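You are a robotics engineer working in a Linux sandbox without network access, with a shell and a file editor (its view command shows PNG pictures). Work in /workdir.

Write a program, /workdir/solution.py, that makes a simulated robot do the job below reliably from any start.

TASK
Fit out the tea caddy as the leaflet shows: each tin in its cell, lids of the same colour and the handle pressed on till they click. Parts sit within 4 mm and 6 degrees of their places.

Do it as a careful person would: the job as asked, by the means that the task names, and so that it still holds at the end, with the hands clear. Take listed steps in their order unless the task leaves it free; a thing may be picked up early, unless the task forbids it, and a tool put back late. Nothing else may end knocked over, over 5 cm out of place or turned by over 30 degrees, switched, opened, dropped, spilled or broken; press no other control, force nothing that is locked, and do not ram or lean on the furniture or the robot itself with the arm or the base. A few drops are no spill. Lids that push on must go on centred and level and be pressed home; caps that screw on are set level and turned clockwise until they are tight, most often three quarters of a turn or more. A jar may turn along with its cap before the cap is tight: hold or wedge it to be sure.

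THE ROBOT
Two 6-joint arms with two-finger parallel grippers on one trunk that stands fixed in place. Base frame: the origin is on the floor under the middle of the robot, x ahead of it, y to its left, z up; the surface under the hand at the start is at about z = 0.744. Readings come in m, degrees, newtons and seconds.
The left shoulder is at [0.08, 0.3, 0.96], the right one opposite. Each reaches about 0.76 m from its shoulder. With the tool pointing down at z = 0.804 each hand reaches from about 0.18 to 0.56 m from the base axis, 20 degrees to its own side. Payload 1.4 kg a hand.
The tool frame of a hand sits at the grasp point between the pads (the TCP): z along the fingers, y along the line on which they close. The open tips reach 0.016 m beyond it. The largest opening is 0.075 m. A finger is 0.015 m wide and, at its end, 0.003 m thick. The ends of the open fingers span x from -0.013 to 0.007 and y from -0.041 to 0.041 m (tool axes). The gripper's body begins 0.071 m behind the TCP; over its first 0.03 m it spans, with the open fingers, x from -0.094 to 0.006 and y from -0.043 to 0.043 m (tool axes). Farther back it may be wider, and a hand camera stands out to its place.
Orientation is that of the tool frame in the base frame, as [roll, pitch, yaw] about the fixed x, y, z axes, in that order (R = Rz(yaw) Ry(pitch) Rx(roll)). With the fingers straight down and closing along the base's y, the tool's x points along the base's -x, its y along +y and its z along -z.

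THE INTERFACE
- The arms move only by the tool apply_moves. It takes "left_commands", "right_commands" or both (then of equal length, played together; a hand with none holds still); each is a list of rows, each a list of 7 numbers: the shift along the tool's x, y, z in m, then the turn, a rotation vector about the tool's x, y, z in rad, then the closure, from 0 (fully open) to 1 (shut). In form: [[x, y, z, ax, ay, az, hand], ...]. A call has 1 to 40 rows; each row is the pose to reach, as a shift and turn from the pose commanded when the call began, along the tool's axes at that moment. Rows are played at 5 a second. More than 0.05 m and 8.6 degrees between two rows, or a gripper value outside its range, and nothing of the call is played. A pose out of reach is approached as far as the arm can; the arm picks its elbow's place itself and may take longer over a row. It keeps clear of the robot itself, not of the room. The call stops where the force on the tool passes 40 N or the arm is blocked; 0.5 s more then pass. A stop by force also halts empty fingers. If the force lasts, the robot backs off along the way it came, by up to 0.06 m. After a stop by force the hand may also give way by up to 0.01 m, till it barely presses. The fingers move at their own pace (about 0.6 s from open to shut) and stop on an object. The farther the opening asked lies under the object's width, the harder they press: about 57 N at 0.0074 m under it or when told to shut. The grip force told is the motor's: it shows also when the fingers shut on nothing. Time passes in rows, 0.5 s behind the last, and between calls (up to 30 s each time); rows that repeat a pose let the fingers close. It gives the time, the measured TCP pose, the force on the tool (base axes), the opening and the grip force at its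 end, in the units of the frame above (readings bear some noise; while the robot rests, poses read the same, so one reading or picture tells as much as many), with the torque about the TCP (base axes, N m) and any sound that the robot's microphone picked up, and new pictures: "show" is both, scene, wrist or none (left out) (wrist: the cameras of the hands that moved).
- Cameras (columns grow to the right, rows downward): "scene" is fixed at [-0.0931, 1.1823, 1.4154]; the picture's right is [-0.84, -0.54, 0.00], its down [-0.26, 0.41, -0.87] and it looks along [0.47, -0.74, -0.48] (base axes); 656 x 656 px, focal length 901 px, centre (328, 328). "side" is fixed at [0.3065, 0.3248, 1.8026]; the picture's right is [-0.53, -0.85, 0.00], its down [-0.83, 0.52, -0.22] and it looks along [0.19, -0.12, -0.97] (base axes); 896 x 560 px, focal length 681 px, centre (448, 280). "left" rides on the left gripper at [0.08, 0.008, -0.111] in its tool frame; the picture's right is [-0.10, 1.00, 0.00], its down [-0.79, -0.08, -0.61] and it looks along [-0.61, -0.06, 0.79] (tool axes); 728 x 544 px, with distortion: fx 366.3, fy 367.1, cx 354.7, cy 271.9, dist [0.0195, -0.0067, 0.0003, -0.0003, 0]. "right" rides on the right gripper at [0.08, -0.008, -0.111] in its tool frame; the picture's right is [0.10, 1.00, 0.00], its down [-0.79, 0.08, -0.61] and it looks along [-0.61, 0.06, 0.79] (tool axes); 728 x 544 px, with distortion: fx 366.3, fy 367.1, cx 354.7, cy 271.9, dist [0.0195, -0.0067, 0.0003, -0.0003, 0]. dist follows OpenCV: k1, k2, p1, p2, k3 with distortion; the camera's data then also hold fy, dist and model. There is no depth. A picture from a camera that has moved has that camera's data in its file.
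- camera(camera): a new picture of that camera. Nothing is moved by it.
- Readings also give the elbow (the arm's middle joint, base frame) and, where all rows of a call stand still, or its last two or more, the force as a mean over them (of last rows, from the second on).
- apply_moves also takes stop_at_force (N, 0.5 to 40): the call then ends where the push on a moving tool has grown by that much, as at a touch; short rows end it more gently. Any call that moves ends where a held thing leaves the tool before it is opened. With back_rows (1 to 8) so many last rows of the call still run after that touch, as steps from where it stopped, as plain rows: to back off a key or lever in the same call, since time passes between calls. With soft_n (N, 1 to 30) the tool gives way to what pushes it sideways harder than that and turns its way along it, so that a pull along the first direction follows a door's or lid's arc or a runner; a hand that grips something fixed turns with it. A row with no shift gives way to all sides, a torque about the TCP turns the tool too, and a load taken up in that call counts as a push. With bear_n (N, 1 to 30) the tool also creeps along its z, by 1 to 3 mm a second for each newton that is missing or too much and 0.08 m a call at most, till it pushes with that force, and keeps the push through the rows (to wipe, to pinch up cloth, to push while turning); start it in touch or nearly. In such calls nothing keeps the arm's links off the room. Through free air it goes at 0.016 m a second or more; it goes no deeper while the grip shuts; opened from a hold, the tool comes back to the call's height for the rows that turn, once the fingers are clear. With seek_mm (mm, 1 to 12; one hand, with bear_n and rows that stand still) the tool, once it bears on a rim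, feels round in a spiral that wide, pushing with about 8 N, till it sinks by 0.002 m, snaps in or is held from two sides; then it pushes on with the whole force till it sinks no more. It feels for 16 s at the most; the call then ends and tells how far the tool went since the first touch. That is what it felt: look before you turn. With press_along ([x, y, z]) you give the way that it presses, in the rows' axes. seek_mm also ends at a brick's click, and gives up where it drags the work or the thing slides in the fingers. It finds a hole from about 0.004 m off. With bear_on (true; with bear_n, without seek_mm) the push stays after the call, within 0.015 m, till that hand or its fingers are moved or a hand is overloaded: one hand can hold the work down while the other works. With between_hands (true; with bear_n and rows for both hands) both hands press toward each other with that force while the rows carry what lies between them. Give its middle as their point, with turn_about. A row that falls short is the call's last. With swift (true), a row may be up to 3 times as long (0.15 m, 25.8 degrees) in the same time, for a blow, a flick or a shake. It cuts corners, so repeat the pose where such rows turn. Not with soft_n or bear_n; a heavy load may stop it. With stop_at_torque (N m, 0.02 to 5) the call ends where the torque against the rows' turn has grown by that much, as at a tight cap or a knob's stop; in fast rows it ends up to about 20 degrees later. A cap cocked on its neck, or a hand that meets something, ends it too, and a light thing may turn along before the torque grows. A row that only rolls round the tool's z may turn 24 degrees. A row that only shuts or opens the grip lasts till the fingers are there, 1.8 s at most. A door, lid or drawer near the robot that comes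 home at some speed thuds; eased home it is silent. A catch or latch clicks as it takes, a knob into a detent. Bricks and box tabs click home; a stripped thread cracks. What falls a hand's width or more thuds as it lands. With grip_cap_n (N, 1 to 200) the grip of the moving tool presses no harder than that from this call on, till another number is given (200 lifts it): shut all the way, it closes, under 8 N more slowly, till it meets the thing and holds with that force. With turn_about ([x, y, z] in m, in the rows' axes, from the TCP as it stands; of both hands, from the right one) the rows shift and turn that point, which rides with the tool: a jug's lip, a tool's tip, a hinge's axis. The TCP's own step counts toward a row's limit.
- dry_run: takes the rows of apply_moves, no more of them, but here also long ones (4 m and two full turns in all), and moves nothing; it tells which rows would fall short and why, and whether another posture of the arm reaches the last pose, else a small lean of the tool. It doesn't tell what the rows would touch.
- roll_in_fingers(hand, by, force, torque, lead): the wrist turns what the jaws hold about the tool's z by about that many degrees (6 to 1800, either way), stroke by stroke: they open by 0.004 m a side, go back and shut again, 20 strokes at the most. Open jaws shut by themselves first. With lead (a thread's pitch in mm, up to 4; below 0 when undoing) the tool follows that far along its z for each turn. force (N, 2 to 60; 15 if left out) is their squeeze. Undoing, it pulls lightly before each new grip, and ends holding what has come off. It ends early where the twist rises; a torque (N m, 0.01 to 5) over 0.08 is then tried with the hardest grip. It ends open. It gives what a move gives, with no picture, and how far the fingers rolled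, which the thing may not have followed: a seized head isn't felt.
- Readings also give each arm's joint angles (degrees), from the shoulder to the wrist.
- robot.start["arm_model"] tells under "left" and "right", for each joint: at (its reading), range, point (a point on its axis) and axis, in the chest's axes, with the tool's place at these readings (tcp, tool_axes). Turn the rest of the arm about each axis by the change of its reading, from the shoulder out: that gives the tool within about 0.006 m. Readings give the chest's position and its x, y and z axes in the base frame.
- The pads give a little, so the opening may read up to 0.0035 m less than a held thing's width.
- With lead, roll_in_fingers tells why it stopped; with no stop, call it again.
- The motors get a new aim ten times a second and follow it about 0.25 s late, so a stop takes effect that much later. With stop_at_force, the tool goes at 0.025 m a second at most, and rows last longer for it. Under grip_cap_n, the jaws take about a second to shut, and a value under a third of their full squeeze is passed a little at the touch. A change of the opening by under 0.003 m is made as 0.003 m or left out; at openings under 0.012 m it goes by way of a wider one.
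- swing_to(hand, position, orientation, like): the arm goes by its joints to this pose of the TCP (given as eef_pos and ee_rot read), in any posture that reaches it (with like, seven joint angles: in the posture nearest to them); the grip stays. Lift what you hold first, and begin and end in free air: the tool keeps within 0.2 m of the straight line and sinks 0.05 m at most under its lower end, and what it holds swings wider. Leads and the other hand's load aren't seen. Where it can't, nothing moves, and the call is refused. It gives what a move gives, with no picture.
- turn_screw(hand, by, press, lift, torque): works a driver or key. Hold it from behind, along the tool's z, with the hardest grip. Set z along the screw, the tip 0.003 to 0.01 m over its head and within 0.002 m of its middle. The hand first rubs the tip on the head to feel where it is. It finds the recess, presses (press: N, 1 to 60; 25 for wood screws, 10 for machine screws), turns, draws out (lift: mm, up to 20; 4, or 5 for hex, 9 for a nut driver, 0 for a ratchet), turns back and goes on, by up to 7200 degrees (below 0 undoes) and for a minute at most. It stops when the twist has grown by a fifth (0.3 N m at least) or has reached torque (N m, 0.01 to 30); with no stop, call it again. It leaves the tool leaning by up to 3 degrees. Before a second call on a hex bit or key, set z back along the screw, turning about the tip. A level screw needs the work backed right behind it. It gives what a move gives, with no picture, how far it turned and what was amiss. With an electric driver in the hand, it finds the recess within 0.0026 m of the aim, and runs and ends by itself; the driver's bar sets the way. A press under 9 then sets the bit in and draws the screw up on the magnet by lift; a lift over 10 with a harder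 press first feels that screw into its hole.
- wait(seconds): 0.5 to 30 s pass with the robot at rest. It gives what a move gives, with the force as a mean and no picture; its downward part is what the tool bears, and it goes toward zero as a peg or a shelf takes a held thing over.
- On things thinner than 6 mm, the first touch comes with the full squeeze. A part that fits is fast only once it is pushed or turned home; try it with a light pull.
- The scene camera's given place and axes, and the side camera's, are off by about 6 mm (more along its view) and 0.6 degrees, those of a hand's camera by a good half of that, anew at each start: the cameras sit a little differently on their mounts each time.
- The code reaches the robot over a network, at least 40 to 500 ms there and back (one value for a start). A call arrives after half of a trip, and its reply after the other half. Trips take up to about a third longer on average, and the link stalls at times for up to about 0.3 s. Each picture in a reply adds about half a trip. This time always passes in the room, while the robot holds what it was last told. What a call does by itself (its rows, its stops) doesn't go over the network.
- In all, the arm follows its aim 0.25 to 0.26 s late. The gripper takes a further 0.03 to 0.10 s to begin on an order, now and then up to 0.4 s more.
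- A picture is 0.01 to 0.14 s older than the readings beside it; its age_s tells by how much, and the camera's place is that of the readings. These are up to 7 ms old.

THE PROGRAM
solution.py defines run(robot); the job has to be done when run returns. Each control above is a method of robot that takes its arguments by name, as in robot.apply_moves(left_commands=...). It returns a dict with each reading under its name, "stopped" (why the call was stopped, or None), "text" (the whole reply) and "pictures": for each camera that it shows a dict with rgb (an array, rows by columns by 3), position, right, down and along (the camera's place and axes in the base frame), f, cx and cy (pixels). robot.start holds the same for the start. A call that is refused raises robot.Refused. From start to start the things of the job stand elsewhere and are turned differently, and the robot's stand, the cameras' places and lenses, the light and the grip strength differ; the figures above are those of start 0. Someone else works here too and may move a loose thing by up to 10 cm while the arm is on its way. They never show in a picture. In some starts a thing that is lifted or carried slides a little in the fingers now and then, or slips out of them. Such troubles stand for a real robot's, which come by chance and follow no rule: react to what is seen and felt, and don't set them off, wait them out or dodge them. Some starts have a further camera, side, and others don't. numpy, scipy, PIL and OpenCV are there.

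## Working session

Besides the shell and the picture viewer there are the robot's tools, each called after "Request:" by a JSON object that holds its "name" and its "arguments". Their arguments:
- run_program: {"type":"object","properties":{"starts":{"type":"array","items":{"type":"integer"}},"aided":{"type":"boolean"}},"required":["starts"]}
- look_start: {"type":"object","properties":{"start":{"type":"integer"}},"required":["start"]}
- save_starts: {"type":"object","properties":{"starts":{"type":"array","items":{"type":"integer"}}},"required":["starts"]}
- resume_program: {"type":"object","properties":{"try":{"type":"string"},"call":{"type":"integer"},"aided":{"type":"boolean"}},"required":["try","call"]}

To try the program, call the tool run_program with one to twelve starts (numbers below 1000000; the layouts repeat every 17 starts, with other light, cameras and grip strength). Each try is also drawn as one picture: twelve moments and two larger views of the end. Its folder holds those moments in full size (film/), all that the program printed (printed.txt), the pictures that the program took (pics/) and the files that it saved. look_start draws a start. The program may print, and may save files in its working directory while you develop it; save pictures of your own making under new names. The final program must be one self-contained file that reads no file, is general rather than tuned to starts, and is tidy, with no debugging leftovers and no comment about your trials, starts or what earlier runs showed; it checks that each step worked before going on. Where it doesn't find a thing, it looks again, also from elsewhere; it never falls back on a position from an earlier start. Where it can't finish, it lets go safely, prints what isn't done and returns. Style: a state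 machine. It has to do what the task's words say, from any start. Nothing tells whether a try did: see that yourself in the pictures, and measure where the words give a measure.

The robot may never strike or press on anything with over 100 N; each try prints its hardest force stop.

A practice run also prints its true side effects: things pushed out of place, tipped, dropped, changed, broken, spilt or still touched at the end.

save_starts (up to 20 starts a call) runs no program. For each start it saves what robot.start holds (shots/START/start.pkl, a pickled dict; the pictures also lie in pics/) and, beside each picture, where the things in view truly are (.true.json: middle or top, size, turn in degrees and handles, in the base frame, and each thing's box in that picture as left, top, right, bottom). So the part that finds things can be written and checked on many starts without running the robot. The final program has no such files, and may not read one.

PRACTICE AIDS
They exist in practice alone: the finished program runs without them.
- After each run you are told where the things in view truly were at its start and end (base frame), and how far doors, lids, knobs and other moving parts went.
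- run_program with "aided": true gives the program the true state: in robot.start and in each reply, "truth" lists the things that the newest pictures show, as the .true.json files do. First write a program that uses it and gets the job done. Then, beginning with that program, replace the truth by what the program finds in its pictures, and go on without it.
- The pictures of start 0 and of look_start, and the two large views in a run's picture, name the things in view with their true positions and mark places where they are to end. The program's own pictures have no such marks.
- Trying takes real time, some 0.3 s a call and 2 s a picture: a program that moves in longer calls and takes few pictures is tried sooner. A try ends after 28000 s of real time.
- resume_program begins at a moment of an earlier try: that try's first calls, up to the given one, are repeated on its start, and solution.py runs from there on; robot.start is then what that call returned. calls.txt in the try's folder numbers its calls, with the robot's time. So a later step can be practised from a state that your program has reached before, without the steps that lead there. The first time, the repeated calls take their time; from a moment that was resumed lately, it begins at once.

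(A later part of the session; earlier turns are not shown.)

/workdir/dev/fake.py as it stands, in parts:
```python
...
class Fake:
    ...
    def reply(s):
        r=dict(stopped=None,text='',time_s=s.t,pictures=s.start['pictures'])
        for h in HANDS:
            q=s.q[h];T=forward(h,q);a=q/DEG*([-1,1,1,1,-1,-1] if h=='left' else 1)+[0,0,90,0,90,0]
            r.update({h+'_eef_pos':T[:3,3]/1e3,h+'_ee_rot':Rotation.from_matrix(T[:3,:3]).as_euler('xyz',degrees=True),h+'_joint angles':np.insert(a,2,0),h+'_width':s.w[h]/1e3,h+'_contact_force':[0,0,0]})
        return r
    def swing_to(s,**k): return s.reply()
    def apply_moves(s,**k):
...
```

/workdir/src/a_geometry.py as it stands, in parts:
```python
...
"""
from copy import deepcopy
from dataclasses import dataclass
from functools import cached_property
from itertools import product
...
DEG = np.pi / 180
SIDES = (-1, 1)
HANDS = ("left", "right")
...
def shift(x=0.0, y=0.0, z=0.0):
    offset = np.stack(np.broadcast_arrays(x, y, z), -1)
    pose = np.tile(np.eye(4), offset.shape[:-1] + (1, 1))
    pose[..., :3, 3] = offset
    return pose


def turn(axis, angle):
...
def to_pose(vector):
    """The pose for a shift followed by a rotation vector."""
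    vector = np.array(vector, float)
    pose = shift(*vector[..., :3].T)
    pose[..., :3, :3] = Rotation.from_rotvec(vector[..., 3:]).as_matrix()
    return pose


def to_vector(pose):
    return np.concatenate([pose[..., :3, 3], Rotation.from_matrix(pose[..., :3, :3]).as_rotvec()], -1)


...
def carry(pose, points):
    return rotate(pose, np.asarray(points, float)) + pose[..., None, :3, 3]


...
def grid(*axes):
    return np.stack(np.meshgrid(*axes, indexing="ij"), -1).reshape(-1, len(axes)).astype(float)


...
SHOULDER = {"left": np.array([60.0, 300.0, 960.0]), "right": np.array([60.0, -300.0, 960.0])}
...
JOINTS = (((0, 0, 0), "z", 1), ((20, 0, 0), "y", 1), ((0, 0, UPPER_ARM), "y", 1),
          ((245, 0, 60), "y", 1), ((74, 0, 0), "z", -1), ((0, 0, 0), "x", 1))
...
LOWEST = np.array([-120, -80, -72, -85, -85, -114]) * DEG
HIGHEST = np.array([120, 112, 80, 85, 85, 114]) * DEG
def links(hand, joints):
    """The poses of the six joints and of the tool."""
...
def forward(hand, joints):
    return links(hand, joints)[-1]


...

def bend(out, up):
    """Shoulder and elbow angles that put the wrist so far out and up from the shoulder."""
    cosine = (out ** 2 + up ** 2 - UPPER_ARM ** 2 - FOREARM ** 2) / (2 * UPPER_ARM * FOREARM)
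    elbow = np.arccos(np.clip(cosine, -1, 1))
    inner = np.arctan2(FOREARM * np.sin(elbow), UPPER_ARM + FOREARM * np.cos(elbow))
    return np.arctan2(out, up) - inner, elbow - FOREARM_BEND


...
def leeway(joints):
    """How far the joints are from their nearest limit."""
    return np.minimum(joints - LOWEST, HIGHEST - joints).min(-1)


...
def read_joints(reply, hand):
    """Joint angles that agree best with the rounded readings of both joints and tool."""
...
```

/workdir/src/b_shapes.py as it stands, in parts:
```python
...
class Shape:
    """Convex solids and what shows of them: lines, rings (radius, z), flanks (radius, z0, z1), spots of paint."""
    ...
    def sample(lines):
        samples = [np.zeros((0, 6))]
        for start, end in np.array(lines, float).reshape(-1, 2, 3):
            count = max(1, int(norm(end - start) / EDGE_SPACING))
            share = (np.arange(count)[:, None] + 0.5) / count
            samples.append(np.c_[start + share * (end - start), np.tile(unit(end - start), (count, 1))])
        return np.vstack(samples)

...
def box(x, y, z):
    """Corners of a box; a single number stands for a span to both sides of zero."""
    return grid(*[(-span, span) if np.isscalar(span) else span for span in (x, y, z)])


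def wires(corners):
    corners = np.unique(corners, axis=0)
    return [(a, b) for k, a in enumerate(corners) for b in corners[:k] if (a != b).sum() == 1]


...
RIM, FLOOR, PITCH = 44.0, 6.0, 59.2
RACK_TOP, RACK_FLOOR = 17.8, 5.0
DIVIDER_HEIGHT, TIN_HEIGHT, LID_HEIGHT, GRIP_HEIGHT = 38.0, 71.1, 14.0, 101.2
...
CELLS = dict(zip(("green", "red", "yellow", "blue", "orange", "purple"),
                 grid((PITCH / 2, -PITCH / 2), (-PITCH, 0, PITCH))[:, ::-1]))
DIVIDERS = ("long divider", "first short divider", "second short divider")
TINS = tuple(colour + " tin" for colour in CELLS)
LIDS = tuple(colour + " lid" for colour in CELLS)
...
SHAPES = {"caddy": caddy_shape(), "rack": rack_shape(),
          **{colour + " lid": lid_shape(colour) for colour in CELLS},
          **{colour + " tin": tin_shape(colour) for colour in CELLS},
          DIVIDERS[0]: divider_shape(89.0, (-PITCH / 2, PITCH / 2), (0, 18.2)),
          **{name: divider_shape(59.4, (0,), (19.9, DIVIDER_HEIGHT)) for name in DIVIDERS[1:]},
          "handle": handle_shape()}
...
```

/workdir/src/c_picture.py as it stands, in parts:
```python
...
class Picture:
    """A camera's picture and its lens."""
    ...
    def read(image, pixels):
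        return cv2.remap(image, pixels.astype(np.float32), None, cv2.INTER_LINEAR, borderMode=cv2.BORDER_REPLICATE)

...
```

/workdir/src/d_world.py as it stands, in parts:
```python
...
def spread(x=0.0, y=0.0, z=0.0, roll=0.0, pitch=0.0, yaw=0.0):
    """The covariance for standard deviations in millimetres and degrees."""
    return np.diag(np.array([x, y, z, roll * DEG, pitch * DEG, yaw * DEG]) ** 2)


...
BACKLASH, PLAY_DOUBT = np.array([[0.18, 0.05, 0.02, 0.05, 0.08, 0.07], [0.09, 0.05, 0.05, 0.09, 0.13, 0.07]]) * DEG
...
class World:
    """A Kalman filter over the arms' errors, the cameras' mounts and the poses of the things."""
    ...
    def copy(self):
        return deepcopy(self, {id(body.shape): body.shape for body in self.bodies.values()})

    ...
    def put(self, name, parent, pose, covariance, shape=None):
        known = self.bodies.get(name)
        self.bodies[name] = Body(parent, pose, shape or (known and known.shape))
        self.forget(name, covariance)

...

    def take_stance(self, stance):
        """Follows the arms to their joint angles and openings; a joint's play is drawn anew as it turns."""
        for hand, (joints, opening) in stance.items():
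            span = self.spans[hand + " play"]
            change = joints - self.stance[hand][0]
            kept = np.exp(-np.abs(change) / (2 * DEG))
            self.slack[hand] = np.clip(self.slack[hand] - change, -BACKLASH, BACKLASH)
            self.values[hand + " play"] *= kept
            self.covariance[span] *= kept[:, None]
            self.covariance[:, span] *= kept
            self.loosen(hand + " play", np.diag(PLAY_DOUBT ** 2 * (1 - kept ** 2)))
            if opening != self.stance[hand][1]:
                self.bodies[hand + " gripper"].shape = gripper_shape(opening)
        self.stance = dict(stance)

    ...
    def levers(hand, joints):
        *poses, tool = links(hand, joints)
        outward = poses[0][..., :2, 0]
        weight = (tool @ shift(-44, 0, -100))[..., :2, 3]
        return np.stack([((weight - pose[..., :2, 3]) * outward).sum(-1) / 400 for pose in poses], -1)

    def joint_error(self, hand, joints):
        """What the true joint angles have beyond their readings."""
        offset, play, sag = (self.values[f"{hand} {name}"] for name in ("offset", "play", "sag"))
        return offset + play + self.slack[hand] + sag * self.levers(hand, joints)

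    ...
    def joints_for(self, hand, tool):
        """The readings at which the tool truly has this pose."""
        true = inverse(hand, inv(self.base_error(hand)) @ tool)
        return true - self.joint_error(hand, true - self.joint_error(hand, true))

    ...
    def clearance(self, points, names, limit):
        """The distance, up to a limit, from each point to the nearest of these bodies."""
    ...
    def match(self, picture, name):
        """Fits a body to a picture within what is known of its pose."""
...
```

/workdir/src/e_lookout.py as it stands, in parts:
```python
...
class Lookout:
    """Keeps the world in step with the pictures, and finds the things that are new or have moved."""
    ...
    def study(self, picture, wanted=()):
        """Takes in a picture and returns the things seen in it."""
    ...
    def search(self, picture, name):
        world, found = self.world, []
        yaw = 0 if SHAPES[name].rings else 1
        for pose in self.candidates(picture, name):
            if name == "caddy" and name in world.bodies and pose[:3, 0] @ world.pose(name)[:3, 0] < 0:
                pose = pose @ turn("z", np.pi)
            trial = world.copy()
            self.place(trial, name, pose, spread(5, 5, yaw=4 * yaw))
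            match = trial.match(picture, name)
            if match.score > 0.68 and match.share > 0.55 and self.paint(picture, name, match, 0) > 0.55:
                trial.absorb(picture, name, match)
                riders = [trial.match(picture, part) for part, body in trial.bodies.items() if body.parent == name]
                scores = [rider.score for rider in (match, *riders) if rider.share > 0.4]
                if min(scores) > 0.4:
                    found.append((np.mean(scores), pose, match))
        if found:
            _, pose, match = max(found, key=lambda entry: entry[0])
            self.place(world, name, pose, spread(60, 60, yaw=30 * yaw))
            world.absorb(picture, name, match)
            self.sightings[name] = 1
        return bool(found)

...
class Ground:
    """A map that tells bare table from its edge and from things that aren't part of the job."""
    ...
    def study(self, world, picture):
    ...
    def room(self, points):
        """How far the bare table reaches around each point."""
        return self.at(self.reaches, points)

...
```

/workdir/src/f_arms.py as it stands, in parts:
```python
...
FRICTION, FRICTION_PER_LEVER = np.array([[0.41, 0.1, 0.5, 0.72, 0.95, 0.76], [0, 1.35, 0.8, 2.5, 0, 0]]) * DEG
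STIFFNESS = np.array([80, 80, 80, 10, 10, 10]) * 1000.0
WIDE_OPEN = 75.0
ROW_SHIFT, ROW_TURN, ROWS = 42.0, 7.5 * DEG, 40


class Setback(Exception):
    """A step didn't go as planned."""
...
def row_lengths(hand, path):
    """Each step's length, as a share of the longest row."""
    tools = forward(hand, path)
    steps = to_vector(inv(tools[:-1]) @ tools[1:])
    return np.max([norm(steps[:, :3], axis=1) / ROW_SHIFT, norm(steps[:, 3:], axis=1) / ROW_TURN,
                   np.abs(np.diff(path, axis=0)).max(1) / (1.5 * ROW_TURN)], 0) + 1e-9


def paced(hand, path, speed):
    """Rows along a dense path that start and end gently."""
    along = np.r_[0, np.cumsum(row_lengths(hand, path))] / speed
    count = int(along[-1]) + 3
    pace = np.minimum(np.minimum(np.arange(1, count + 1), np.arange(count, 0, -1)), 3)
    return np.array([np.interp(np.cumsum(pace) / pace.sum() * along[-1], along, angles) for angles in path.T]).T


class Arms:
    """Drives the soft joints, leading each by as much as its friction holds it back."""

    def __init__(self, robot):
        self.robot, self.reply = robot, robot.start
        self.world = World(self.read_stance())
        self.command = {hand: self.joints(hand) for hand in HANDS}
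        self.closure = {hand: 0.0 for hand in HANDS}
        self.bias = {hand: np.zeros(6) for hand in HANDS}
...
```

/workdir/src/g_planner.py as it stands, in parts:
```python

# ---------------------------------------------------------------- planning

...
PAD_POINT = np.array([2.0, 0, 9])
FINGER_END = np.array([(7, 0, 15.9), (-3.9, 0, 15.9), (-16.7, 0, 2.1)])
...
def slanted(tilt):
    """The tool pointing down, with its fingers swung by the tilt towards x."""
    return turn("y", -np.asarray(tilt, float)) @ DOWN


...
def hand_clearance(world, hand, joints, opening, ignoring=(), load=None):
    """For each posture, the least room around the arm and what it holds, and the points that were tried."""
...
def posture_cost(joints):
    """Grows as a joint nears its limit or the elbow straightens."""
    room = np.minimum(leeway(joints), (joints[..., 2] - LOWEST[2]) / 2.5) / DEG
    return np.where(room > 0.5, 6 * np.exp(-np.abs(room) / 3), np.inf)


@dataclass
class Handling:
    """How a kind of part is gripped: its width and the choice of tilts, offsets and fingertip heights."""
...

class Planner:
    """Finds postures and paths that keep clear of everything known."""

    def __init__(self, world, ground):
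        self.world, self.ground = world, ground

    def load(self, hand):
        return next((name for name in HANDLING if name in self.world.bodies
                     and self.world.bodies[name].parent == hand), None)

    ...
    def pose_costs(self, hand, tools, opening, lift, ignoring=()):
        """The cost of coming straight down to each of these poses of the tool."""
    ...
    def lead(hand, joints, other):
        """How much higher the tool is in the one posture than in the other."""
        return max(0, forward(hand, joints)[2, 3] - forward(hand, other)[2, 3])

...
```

View /workdir/start0/pics/000_scene.png

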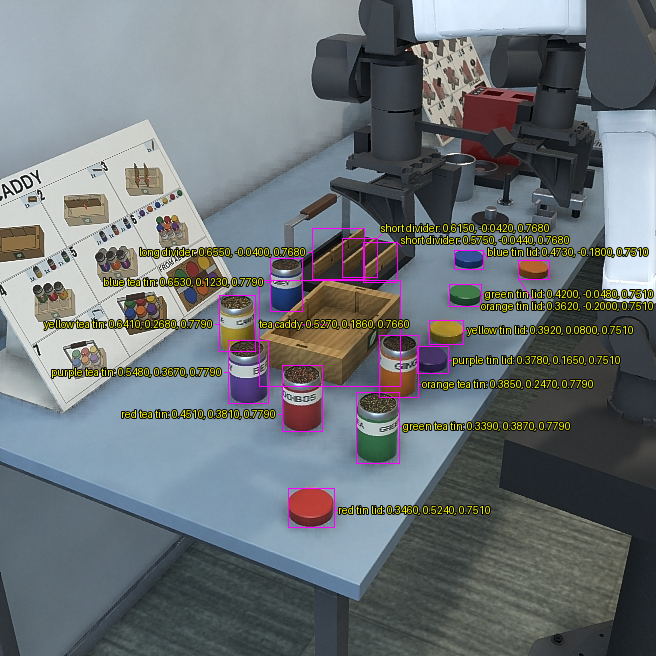

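View /workdir/v/lay.png

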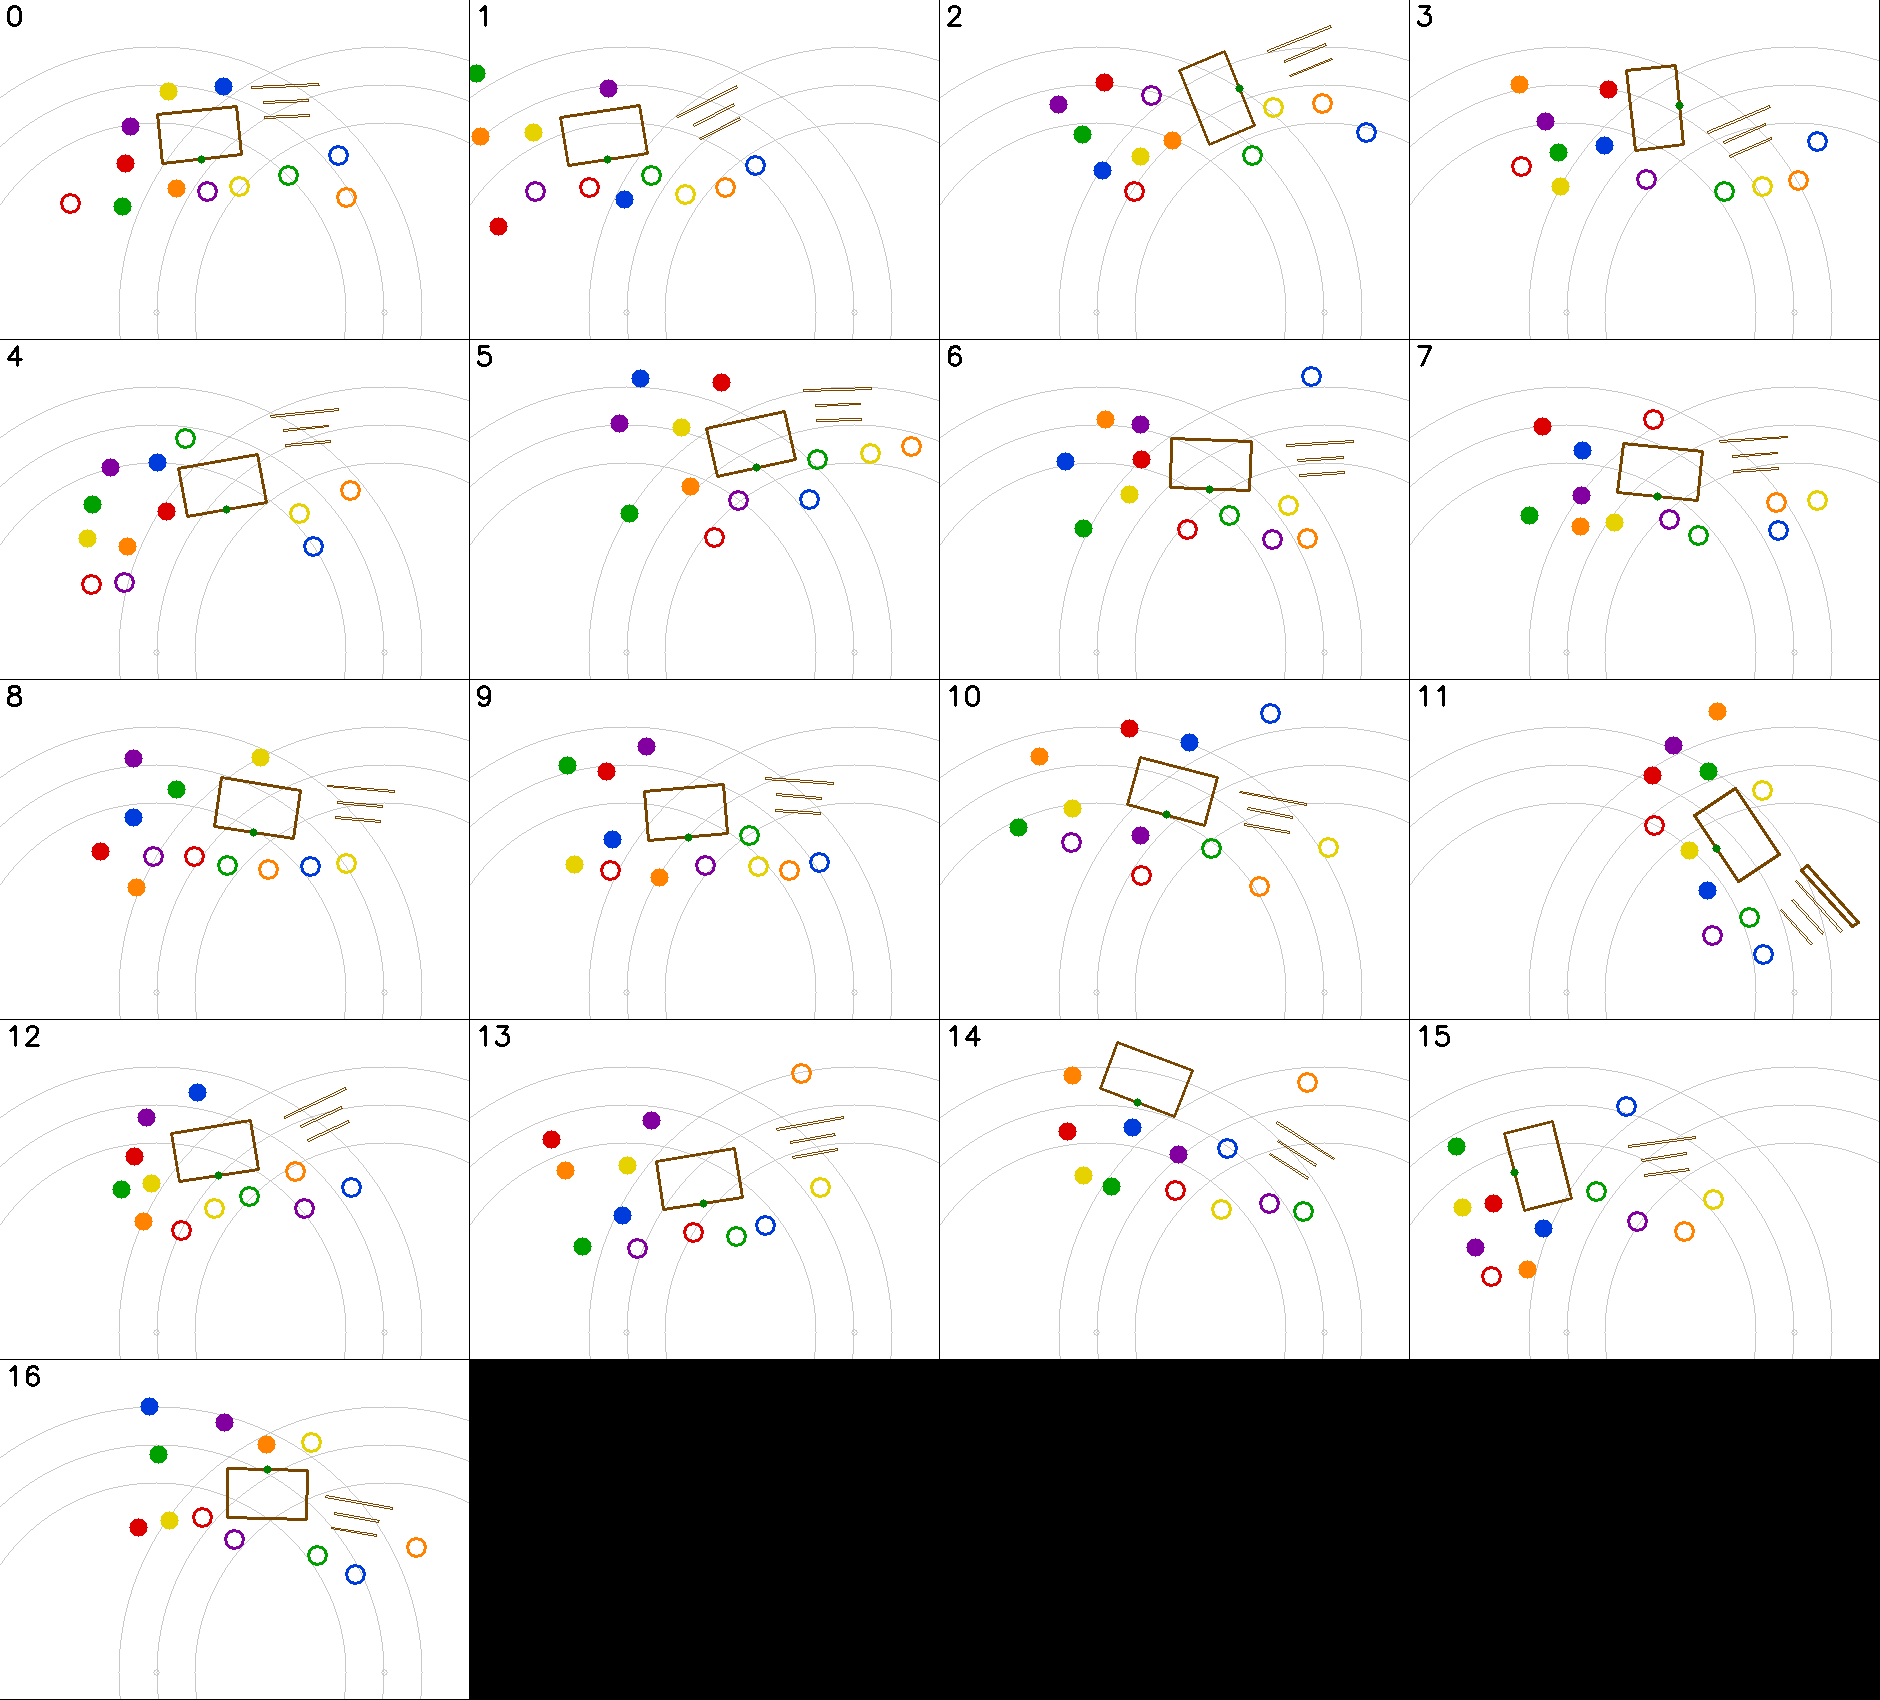

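```bash
cd /workdir && python - <<'EOF'
import re
def sub(path, a, b):
    s=open(path).read(); assert s.count(a)==1,(path,a,s.count(a)); open(path,'w').write(s.replace(a,b))
sub('src/a_geometry.py','from dataclasses import dataclass\n','from dataclasses import dataclass, replace\nfrom enum import Enum\n')
sub('src/a_geometry.py','from copy import deepcopy\n','from contextlib import suppress\nfrom copy import deepcopy\n')
sub('src/a_geometry.py','''def bend(out, up):''','''def torques(hand, joints, point, force):
    """What the joints have to give for a force at a point of the tool."""
    *poses, tool = links(hand, joints)
    place = carry(tool, [point])[..., 0, :]
    return np.stack([sign * (np.cross(place - pose[..., :3, 3], force) * pose[..., :3, "xyz".index(axis)]).sum(-1)
                     for pose, (_, axis, sign) in zip(poses, JOINTS)], -1)


def bend(out, up):''')
s=open('src/f_arms.py').read()
s=s[:s.index('class Arms:')]
s=s.replace("ROW_SHIFT, ROW_TURN, ROWS = 42.0, 7.5 * DEG, 40\n","ROW_SHIFT, ROW_TURN, ROWS = 42.0, 7.5 * DEG, 40\nLEAST_TURN = 0.02 * DEG\nNO_EFFORT = np.zeros((2, 3))\n")
s+='''def ramp(hand, start, end):
    """As few rows as lead from one command to another."""
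    return np.linspace(start, end, 2 + int(row_lengths(hand, np.array([start, end]))[0]))[1:]


class Arms:
    """Drives the soft joints, leading each by as much as its friction and its work hold it back."""

    def __init__(self, robot):
        self.robot, self.reply = robot, robot.start
        self.world = World(self.read_stance())
        self.command = {hand: self.joints(hand) for hand in HANDS}
        self.closure = dict.fromkeys(HANDS, 0.0)
        self.bias = {hand: np.zeros(6) for hand in HANDS}
        self.extra_friction = {hand: np.zeros(6) for hand in HANDS}
        self.clicks = 0

    def read_stance(self):
        return {hand: (read_joints(self.reply, hand), round(self.reply[hand + "_width"] * 1000, 1)) for hand in HANDS}

    def joints(self, hand):
        return self.world.stance[hand][0]

    def opening(self, hand):
        return self.world.stance[hand][1]

    def note(self, reply):
        self.reply = reply
        self.clicks += reply["text"].count("click")
        self.world.take_stance(self.read_stance())

    def play(self, commands, hold=0, **options):
        """Sends rows of commanded joint angles and holds the last."""
        count = max(map(len, commands.values())) + hold
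        for first in range(0, count, ROWS):
            rows, ends = {}, {}
            for hand, path in commands.items():
                part = np.array(path)[np.minimum(np.arange(first, min(first + ROWS, count)), len(path) - 1)]
                part = np.clip(part, LOWEST - 2.5 * DEG, HIGHEST + 2.5 * DEG)
                steps = to_vector(inv(forward(hand, self.command[hand])) @ forward(hand, part))
                rows[hand + "_commands"] = [[*step[:3] / 1000, *step[3:], self.closure[hand]] for step in steps]
                ends[hand] = part[-1]
            self.note(self.robot.apply_moves(**{key: np.array(value).tolist() for key, value in rows.items()}, **options))
            self.command.update(ends)
            stop = self.reply["stopped"]
            if stop:
                for hand in commands:
                    self.regain(hand)
                raise Setback(stop)

    def regain(self, hand):
        """After a stop, commands the pose that the hand has got to."""
        self.command[hand] = self.joints(hand)
        with suppress(self.robot.Refused):
            self.note(self.robot.swing_to(hand=hand, position=list(self.reply[hand + "_eef_pos"]),
                                          orientation=list(self.reply[hand + "_ee_rot"]),
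                                          like=list(self.reply[hand + "_joint angles"])))

    def pictures(self, *hands):
        self.play({hand: [self.command[hand]] for hand in hands}, show="wrist")
        return [Picture(hand, self.reply["pictures"][hand]) for hand in hands]

    def strain(self, hand, joints, effort):
        """How far the joints give under an effort: a point of the tool and the force that it exerts."""
        return torques(hand, joints + self.world.joint_error(hand, joints), *effort) / STIFFNESS

    def led(self, hand, joints, side, effort=NO_EFFORT):
        """The command that brings each joint to its angle, turning to the given side."""
        friction = FRICTION + self.extra_friction[hand] + FRICTION_PER_LEVER * np.abs(World.levers(hand, joints))
        return joints + self.bias[hand] + side * friction + self.strain(hand, joints, effort)

    def follow(self, paths, speed=1.0, learning=0.0, effort=NO_EFFORT):
        """Moves along dense paths of joint readings; in free air, the lag that is left tunes the lead."""
        commands, sides = {}, {}
        for hand, path in paths.items():
            side = [np.zeros(6)]
            for step in np.diff(path, axis=0):
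                side.append(np.clip(side[-1] + step / LEAST_TURN, -1, 1))
            led = self.led(hand, path, np.array([side[1], *side[1:]]), effort)
            commands[hand] = np.vstack([ramp(hand, self.command[hand], led[0]), paced(hand, led, speed)])
            sides[hand] = np.trunc(side[-1])
        self.play(commands, hold=1)
        for hand, path in paths.items():
            lag = learning / 2 * np.clip(path[-1] - self.joints(hand), -0.6 * DEG, 0.6 * DEG)
            self.bias[hand] += lag * np.abs(sides[hand])
            self.extra_friction[hand] += lag * sides[hand]

    def line(self, hand, tool):
        """The path on which the tool goes straight to a pose."""
        start, joints = self.world.pose(hand), self.joints(hand)
        motion = to_vector(inv(start) @ tool)
        shares = np.linspace(0, 1, 2 + int(norm(motion[:3]) / 6))[:, None]
        path = self.world.joints_for(hand, start @ to_pose(shares * motion))
        path += joints - path[0]
        if leeway(path[-1]) < -4.5 * DEG:
            raise Setback("out of reach")
        turning = np.abs(path - joints).max(0) > LEAST_TURN
        path += shares * (self.world.slack[hand] + np.sign(path[-1] - path[-2]) * BACKLASH)
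        return np.where(turning, path, joints)

    def go(self, hand, tool, speed=0.3, **options):
        self.follow({hand: self.line(hand, tool)}, speed, **options)

    def settle(self, hand, tool, tolerance, **options):
        """Goes to a pose in free air and makes up for what the joints fall short."""
        for _ in range(3):
            self.go(hand, tool, learning=0.9, **options)
            error = to_vector(inv(tool) @ self.world.pose(hand))
            if max(norm(error[:3]), 60 * norm(error[3:])) < tolerance:
                break

    def push(self, hand, point, *forces):
        """Exerts one force after the other with a point of the tool."""
        rows, joints = [self.command[hand]], self.joints(hand)
        for force in forces:
            side = np.clip(self.strain(hand, joints, (point, force)) / (0.5 * DEG), -1, 1)
            rows += list(ramp(hand, rows[-1], self.led(hand, joints, side, (point, force))))
        self.play({hand: rows[1:]}, hold=2)

    def relax(self, hand):
        self.push(hand, *NO_EFFORT)

    def set_opening(self, hand, opening):
        """Takes effect with the hand's next rows."""
        self.closure[hand] = float(np.clip(1 - opening / WIDE_OPEN, 0, 1))

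    def work_fingers(self, hand, opening):
        self.set_opening(hand, opening)
        self.play({hand: [self.command[hand]]}, hold=3)
'''
open('src/f_arms.py','w').write(s)

s=open('src/g_planner.py').read()
a=s.index('@dataclass\nclass Handling'); b=s.index('class Planner:')
s=s[:a]+s[b:]
s=s.replace('''        return next((name for name in HANDLING if name in self.world.bodies
                     and self.world.bodies[name].parent == hand), None)''','''        return next(iter(self.world.riders(hand)), None)''')
s=s.replace('# ---------------------------------------------------------------- planning','# ---------------------------------------------------------------- postures and paths')
open('src/g_planner.py','w').write(s)
sub('src/d_world.py','''    def take_stance(self, stance):''','''    def riders(self, parent):
        return [name for name, body in self.bodies.items() if body.parent == parent and name in SHAPES]

    def take_stance(self, stance):''')
sub('src/e_lookout.py',"[trial.match(picture, part) for part, body in trial.bodies.items() if body.parent == name]","[trial.match(picture, part) for part in trial.riders(name)]")
EOF
cat > src/h_strategy.py <<'EOF'


# ---------------------------------------------------------------- choosing the next move

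@dataclass
class Handling:
    """How a kind of thing is taken. The fingers close along the y of each of its sites, unless they only press."""
    width: float
    opening: float
    tilts: range
    offsets: tuple
    heights: tuple
    spins: int
    lift: float
    sites: tuple = (np.eye(4),)
    press: float = None

    @cached_property
    def choices(self):
        return grid(range(len(self.sites)), self.tilts, self.offsets, self.heights).T

    @cached_property
    def turns(self):
        return turn("z", np.arange(self.spins) * 2 * np.pi / self.spins)

    @cached_property
    def grips(self):
        """The tool's poses on the thing, by turn and choice."""
        site, tilt, offset, height = self.choices
        tools = slanted(tilt * DEG) @ shift(*-PAD_POINT)
        tools = shift(offset, 0, height - carry(tools, FINGER_END)[..., 2].min(1)) @ tools
        return self.turns[:, None] @ np.array(self.sites)[site.astype(int)] @ tools

    @cached_property
    def costs(self):
        _, tilt, offset, height = self.choices
        return (tilt / 40) ** 2 + (offset / 50) ** 2 + (height - min(self.heights)) / 15

    @property
    def parting(self):
        """The opening that lets go."""
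        return min(self.width + 5, self.opening)


ACROSS = turn("z", 90 * DEG)
WALLS = tuple(turn("z", k * 90 * DEG) @ shift(y=middle) for k, middle in enumerate((60.7, 95.7) * 2))
HANDLING = {
    DIVIDERS[0]: Handling(5, 22, range(-30, 51, 5), (-60, -48, -12, 0, 12, 48, 60), (22,), 2, 52),
    **dict.fromkeys(DIVIDERS[1:], Handling(5, 22, range(-30, 51, 5), (-34, -27, -20, 20, 27, 34), (23,), 2, 52)),
    **dict.fromkeys(TINS, Handling(50, 72, range(-16, 81, 6), (0,), (46, 52), 36, 54)),
    **dict.fromkeys(LIDS, Handling(51, 72, range(-16, 75, 5), (0,), (3,), 36, 28)),
    "handle": Handling(18, 40, range(-30, 51, 5), (-30, -15, 0, 15, 30), (GRIP_HEIGHT - 12,), 2, 34),
    "caddy": Handling(19, 40, range(-20, 61, 10), (-30, 0, 30), (24,), 1, 35, WALLS),
    "rack": Handling(70, 70, range(-5, 56, 5), (0,), (RACK_TOP + 2,), 1, 35, (shift(y=-62) @ ACROSS,), press=10)}
HOOKING = Handling(70, 70, range(10, 51, 5), (-4, 0, 4), (30,), 1, 35, (shift(y=-66) @ ACROSS,), press=0)


@dataclass
class Seat:
    """A thing's place on its parent: how deep it goes in, with how much play, and whether it clicks."""
    parent: str
    pose: np.ndarray
    depth: float = 0.0
    play: float = 8.0
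    clicks: bool = False


@dataclass
class Move:
    name: str
    hand: str
    handling: Handling
    grip: np.ndarray
    seat: Seat
    cost: float


LID_SEAT, HANDLE_SEAT = 60.0, 24.0
STEPS = (*zip(DIVIDERS), TINS[:3], TINS[3:], LIDS, ("handle",))
PARKING_COST, SLIDING_COST = 3.0, 3.0


def leaflet(front):
    """Each part's seat; front is 1 if the caddy's label faces its -y, else -1."""
    return {DIVIDERS[0]: Seat("caddy", shift(z=FLOOR), RIM - FLOOR, 0.6),
            **{name: Seat("caddy", shift(side * PITCH / 2, 0, FLOOR) @ ACROSS, RIM - FLOOR, 0.6)
               for name, side in zip(DIVIDERS[1:], SIDES)},
            **{tin: Seat("caddy", shift(*front * cell, FLOOR), RIM - FLOOR, 2.0) for tin, cell in zip(TINS, CELLS.values())},
            **{lid: Seat(tin, shift(z=LID_SEAT), TIN_HEIGHT - LID_SEAT, 1.4, True) for lid, tin in zip(LIDS, TINS)},
            "handle": Seat("caddy", shift(z=HANDLE_SEAT), RIM - HANDLE_SEAT, 0.7, True)}


def stretch(hand, points):
    """A cost for working far from the shoulder or very near it."""
    distance = norm(points[..., :2] - SHOULDER[hand][:2], axis=-1)
    return (np.maximum(distance - 470, 0) / 130) ** 3 + (np.maximum(300 - distance, 0) / 40) ** 2


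def outline(name):
    shape = SHAPES[name]
    return Shape.sample(wires(box(*zip(shape.low[:2], shape.high[:2]), 0)))[:, :3]


def footprint_gap(name, poses, points):
    """How far the points are, seen from above, from a box-shaped thing in each of these poses."""
    shape, local = SHAPES[name], carry(inv(poses), points)
    return norm(np.maximum(np.maximum(shape.low - local, local - shape.high), 0)[..., :2], axis=-1)


class Strategy:
    """Picks the next move. Where a part is out of reach, it or the rack or the caddy is first brought nearer."""

    def __init__(self, planner):
        self.planner, self.world, self.ground = planner, planner.world, planner.ground
        self.seats = leaflet(1)
        self.goals, self.arranged = {}, False

    def handling(self, name):
        return HOOKING if name == "rack" and DIVIDERS[-1] in self.world.riders(name) else HANDLING[name]

    def loose(self):
        return [name for name in self.world.riders("table") if name in TINS + LIDS]

    def places(self, names):
        return np.array([self.world.pose(name)[:3, 3] for name in names]).reshape(-1, 3)

    def in_caddy(self, name):
        seat = self.seats[name]
        return seat.pose if seat.parent == "caddy" else self.in_caddy(seat.parent) @ seat.pose

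    def next_move(self, todo):
        rearranging = not self.arranged
        if rearranging:
            self.goals = self.arrangement(todo)
            self.arranged = not self.goals
        move = self.sliding(*next(iter(self.goals.items()))) if self.goals else None
        move = move or self.fitting(todo)
        if move or rearranging:
            return move
        self.arranged = False
        return self.next_move(todo)

    def fitting(self, todo):
        """The move for a part of the leaflet's next step, far seats first, or one that prepares it."""
        step = [name for name in next(step for step in STEPS if todo[0] in step) if name in todo]
        step.sort(key=lambda name: -(self.world.pose("caddy") @ self.in_caddy(name))[0, 3])
        for name in step:
            move = self.best_move(name, [(self.seats[name], 0)])
            if move:
                return next(filter(None, map(self.parking, self.walled_in(move))), move)
        for name in step:
            move = self.unblocking(name, [(self.seats[name], 0)]) or (name in self.loose() and self.parking(name, True))
            if move:
                return move
        return None

    def best_move(self, name, seats, ignoring=()):
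        """The cheapest way to take a thing to one of the seats, each of which comes with a cost."""
        world, handling, moves = self.world, self.handling(name), []
        for hand in HANDS:
            taking = self.planner.pose_costs(hand, world.pose(name) @ handling.grips, handling.opening, handling.lift,
                                             ignoring) + handling.costs
            usable = np.flatnonzero(np.isfinite(taking).any(0))
            for seat, extra in seats:
                if taking.min() + extra >= min([move.cost for move in moves], default=np.inf):
                    break
                giving = self.planner.pose_costs(hand, world.pose(seat.parent) @ seat.pose @ handling.grips[:, usable],
                                                 handling.parting, handling.lift, (name, *world.riders(name), *ignoring))
                costs = taking[:, usable].min(0) + giving.min(0) + extra
                best = costs.argmin()
                if np.isfinite(costs[best]):
                    grip = handling.grips[taking[:, usable[best]].argmin(), usable[best]]
                    turned = replace(seat, pose=seat.pose @ handling.turns[giving[:, best].argmin()])
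                    moves.append(Move(name, hand, handling, grip, turned, costs[best]))
        return min(moves, key=lambda move: move.cost, default=None)

    def unblocking(self, name, seats):
        """A move that parks a tin or lid which keeps the hand from taking a thing to one of the seats."""
        others = [other for other in self.loose() if other != name]
        move = self.best_move(name, seats, others)
        if move is None:
            return None
        joints = self.world.joints_for(move.hand, self.world.pose(name) @ move.grip)
        for other in others:
            gap, points = hand_clearance(self.world, move.hand, joints, move.handling.opening, set(SHAPES) - {other})
            aside = gap < 1 and self.best_move(other, self.spots(other, keep_off=points))
            if aside:
                return aside
        return None

    def walled_in(self, move):
        """The far things that no hand could take any more after this move."""
        trial = self.world.copy()
        trial.put(move.name, move.seat.parent, move.seat.pose, spread())

        def within_reach(world, name):
            handling, planner = HANDLING[name], Planner(world, self.ground)
            return any(np.isfinite(planner.pose_costs(hand, world.pose(name) @ handling.grips, handling.opening,
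                                                      handling.lift)).any() for hand in HANDS)

        return [name for name in self.loose() if name != move.name
                and min(stretch(hand, self.places([name])[0]) for hand in HANDS) > 1
                and not within_reach(trial, name) and within_reach(self.world, name)]

    def parking(self, name, nearer=False):
        spots = self.spots(name, nearer)
        return self.best_move(name, spots) or self.unblocking(name, spots)

    def spots(self, name, nearer=False, keep_off=()):
        """Free places on the table for a tin or lid, the best first."""
        world, here = self.world, self.places([name])
        cells = self.ground.cells[self.ground.room(self.ground.cells) > 35]
        points = np.vstack([here, carry(world.pose("table"), np.c_[cells, np.full(len(cells), 5)])])
        cell = (self.goals.get("caddy", world.pose("caddy")) @ self.in_caddy(name))[:3, 3]
        onward = np.min([stretch(hand, points) + stretch(hand, cell) for hand in HANDS], 0)
        gap = world.clearance(points, [other for other in world.riders("table") if other != name], 80)
        for thing, goal in self.goals.items():
            gap = np.minimum(gap, self.sweep_gap(thing, goal, points) - 8)
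        for point in keep_off:
            gap = np.minimum(gap, norm((points - point)[:, :2], axis=1) - 25)
        costs = onward + norm(points - here, axis=1) / 300 + 3 * np.exp((38 - gap) / 8)
        costs[(gap < 38) | (nearer & (onward > onward[0] - 0.2))] = np.inf
        spots = []
        while len(spots) < 20 and np.isfinite(costs.min()):
            spots.append((Seat("table", shift(*points[costs.argmin(), :2])), costs.min()))
            costs[norm(points - points[costs.argmin()], axis=1) < 35] = np.inf
        return spots

    def sweep_gap(self, name, goals, points):
        start = self.world.pose(name)
        motion = to_vector(inv(start) @ goals)
        return np.min([footprint_gap(name, start @ to_pose(share * motion), points) for share in (0.25, 0.5, 0.75, 1)], 0)

    def in_the_way(self, name, goals):
        """Which of the loose things a slide to each goal would come too near."""
        places = self.places(self.loose())
        return self.sweep_gap(name, goals, places) < np.minimum(footprint_gap(name, self.world.pose(name), places) - 2, 33)

    def sliding(self, name, goal):
        blockers = np.array(self.loose())[self.in_the_way(name, goal)].tolist()
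        if blockers:
            return next(filter(None, map(self.parking, blockers)), None)
        seats = [(Seat("table", inv(self.world.pose("table")) @ goal), 0)]
        return self.best_move(name, seats) or self.unblocking(name, seats)

    def reach_costs(self, name, poses):
        """For each pose of a thing, the cost of the postures for each hand and grip."""
        handling, costs = self.handling(name), []
        for hand in HANDS:
            tools = poses[:, None, None] @ handling.grips
            low, high = (posture_cost(self.world.joints_for(hand, shift(z=z) @ tools)) for z in (0, handling.lift))
            costs.append(np.maximum(low, high).min(1) + handling.costs / 2)
        return np.hstack(costs)

    def slides(self, name, poses):
        """Of these poses, the present one and those to which a thing can be slid, with their costs."""
        start = self.world.pose(name)
        rims = carry(poses, outline(name))
        costs = SLIDING_COST + norm(rims - carry(start, outline(name)), axis=-1).mean(1) / 100
        costs += 0.3 * (self.ground.room(rims) == 0).sum(1)
        poses, costs = poses[costs < 12], costs[costs < 12]
        costs += (self.reach_costs(name, poses) + self.reach_costs(name, start[None])).min(1)
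        return np.vstack([start[None], poses[np.isfinite(costs)]]), np.r_[0, costs[np.isfinite(costs)]]

    def arrangement(self, todo):
        """Where the caddy and the rack have to be slid, if at all, for the least work in all."""
        caddy, rack = self.world.pose("caddy"), self.world.pose("rack")
        x, y, yaw = grid(range(-220, 41, 20), range(-160, 161, 20), (-24, -12, 0, 12, 24)).T
        caddies, rack_rim = shift(x, y) @ caddy @ turn("z", yaw * DEG), carry(rack, outline("rack"))
        margin = min(footprint_gap("caddy", caddy, rack_rim).min() - 1, 12)
        caddies, caddy_costs = self.slides("caddy", caddies[self.sweep_gap("caddy", caddies, rack_rim).min(1) > margin])
        racks, rack_costs = self.slides("rack", rack @ shift(y=-np.arange(20, 300, 10)))
        gaps = footprint_gap("caddy", caddies[:, None], carry(racks, outline("rack"))).min(-1)
        costs = np.where(np.minimum.accumulate(gaps, 1) > margin, caddy_costs[:, None] + rack_costs, np.inf)
        blocked = self.in_the_way("caddy", caddies)[:, None] | self.in_the_way("rack", racks)
        for name in todo:
            seats = caddies @ self.in_caddy(name)
            if name in self.world.riders("rack"):
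                taking = self.reach_costs(name, racks @ self.world.bodies[name].pose)
                costs += np.minimum((self.reach_costs(name, seats)[:, None] + taking).min(-1), 40)
            elif name in self.loose():
                giving = np.array([stretch(hand, seats[:, None, :3, 3]) for hand in HANDS])
                taking = np.array([stretch(hand, self.places([name])[None]) for hand in HANDS])
                parked = giving.min(0) + PARKING_COST
                direct = np.minimum((giving + taking).min(0) - taking.min(), parked)
                costs += np.where(blocked[..., self.loose().index(name)], parked, direct)
        best = np.unravel_index(costs.argmin(), costs.shape)
        return {name: poses[k] for name, poses, k in zip(("caddy", "rack"), (caddies, racks), best) if k}
EOF
cat > dev/mkmaps.py <<'EOF'
import sys; sys.path.insert(0,'/workdir/dev')
from lib import *
import os
os.makedirs('/workdir/maps',exist_ok=True)
for d in sys.argv[1:]:
    pics,truth=load('runs/'+d,('start','survey'));w=World(pics[0].stance);L=Lookout(w);G=Ground()
    for p in pics: w.take_stance(p.stance);L.study(p);G.study(w,p)
    pickle.dump((G.views,G.votes),open('/workdir/maps/%s.pkl'%d.split('start')[1],'wb'))
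EOF
export OMP_NUM_THREADS=1; (python dev/mkmaps.py 005_start0 005_start11 005_start14 005_start15 005_start2 005_start9 008_start18 & python dev/mkmaps.py 008_start20 008_start22 008_start23 008_start27 008_start29 008_start33; wait); ls maps; python - <<'EOF'
import pickle
L=pickle.load(open('/workdir/runs/014_start0/log.pkl','rb'))
print(L[30]['r']['text'])
EOF
```

```text
0.pkl
11.pkl
14.pkl
15.pkl
18.pkl
2.pkl
20.pkl
22.pkl
23.pkl
27.pkl
29.pkl
33.pkl
9.pkl
time_s: 67.1
left_eef_pos: [0.4575, -0.1746, 0.8319]
left_ee_rot: [-176.5, 47.6, 136.1]
left_contact_force: [-1.8, 0.8, -4.7]
left_torque: [-0.11, -0.06, 0.11]
left_width: 0.0078
left_grasp_force: 0.1
left_joint angles: [50.0, 54.3, 0.0, 69.9, 8.1, 91.0, 4.1]
left_elbow: [0.2111, 0.1199, 1.1138]
right_eef_pos: [0.2493, -0.3671, 0.9892]
right_ee_rot: [179.9, 0.2, 160.7]
right_contact_force: [5.5, -0.1, 2.4]
right_torque: [-0.11, -0.04, -0.1]
right_width: 0.0076
right_grasp_force: 0.1
right_joint angles: [-19.6, -6.2, 0.0, 108.3, 77.6, 89.9, -0.2]
right_elbow: [0.052, -0.2969, 1.222]
left joints allow a turn about the tool's z of: [120.0, -110.0]
chest position: [-0.0001, 0.0, 0.9601]
chest axes: [[1.0, 0.0, 0.0], [0.0, 1.0, 0.0], [0.0, 0.0, 1.0]]
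```

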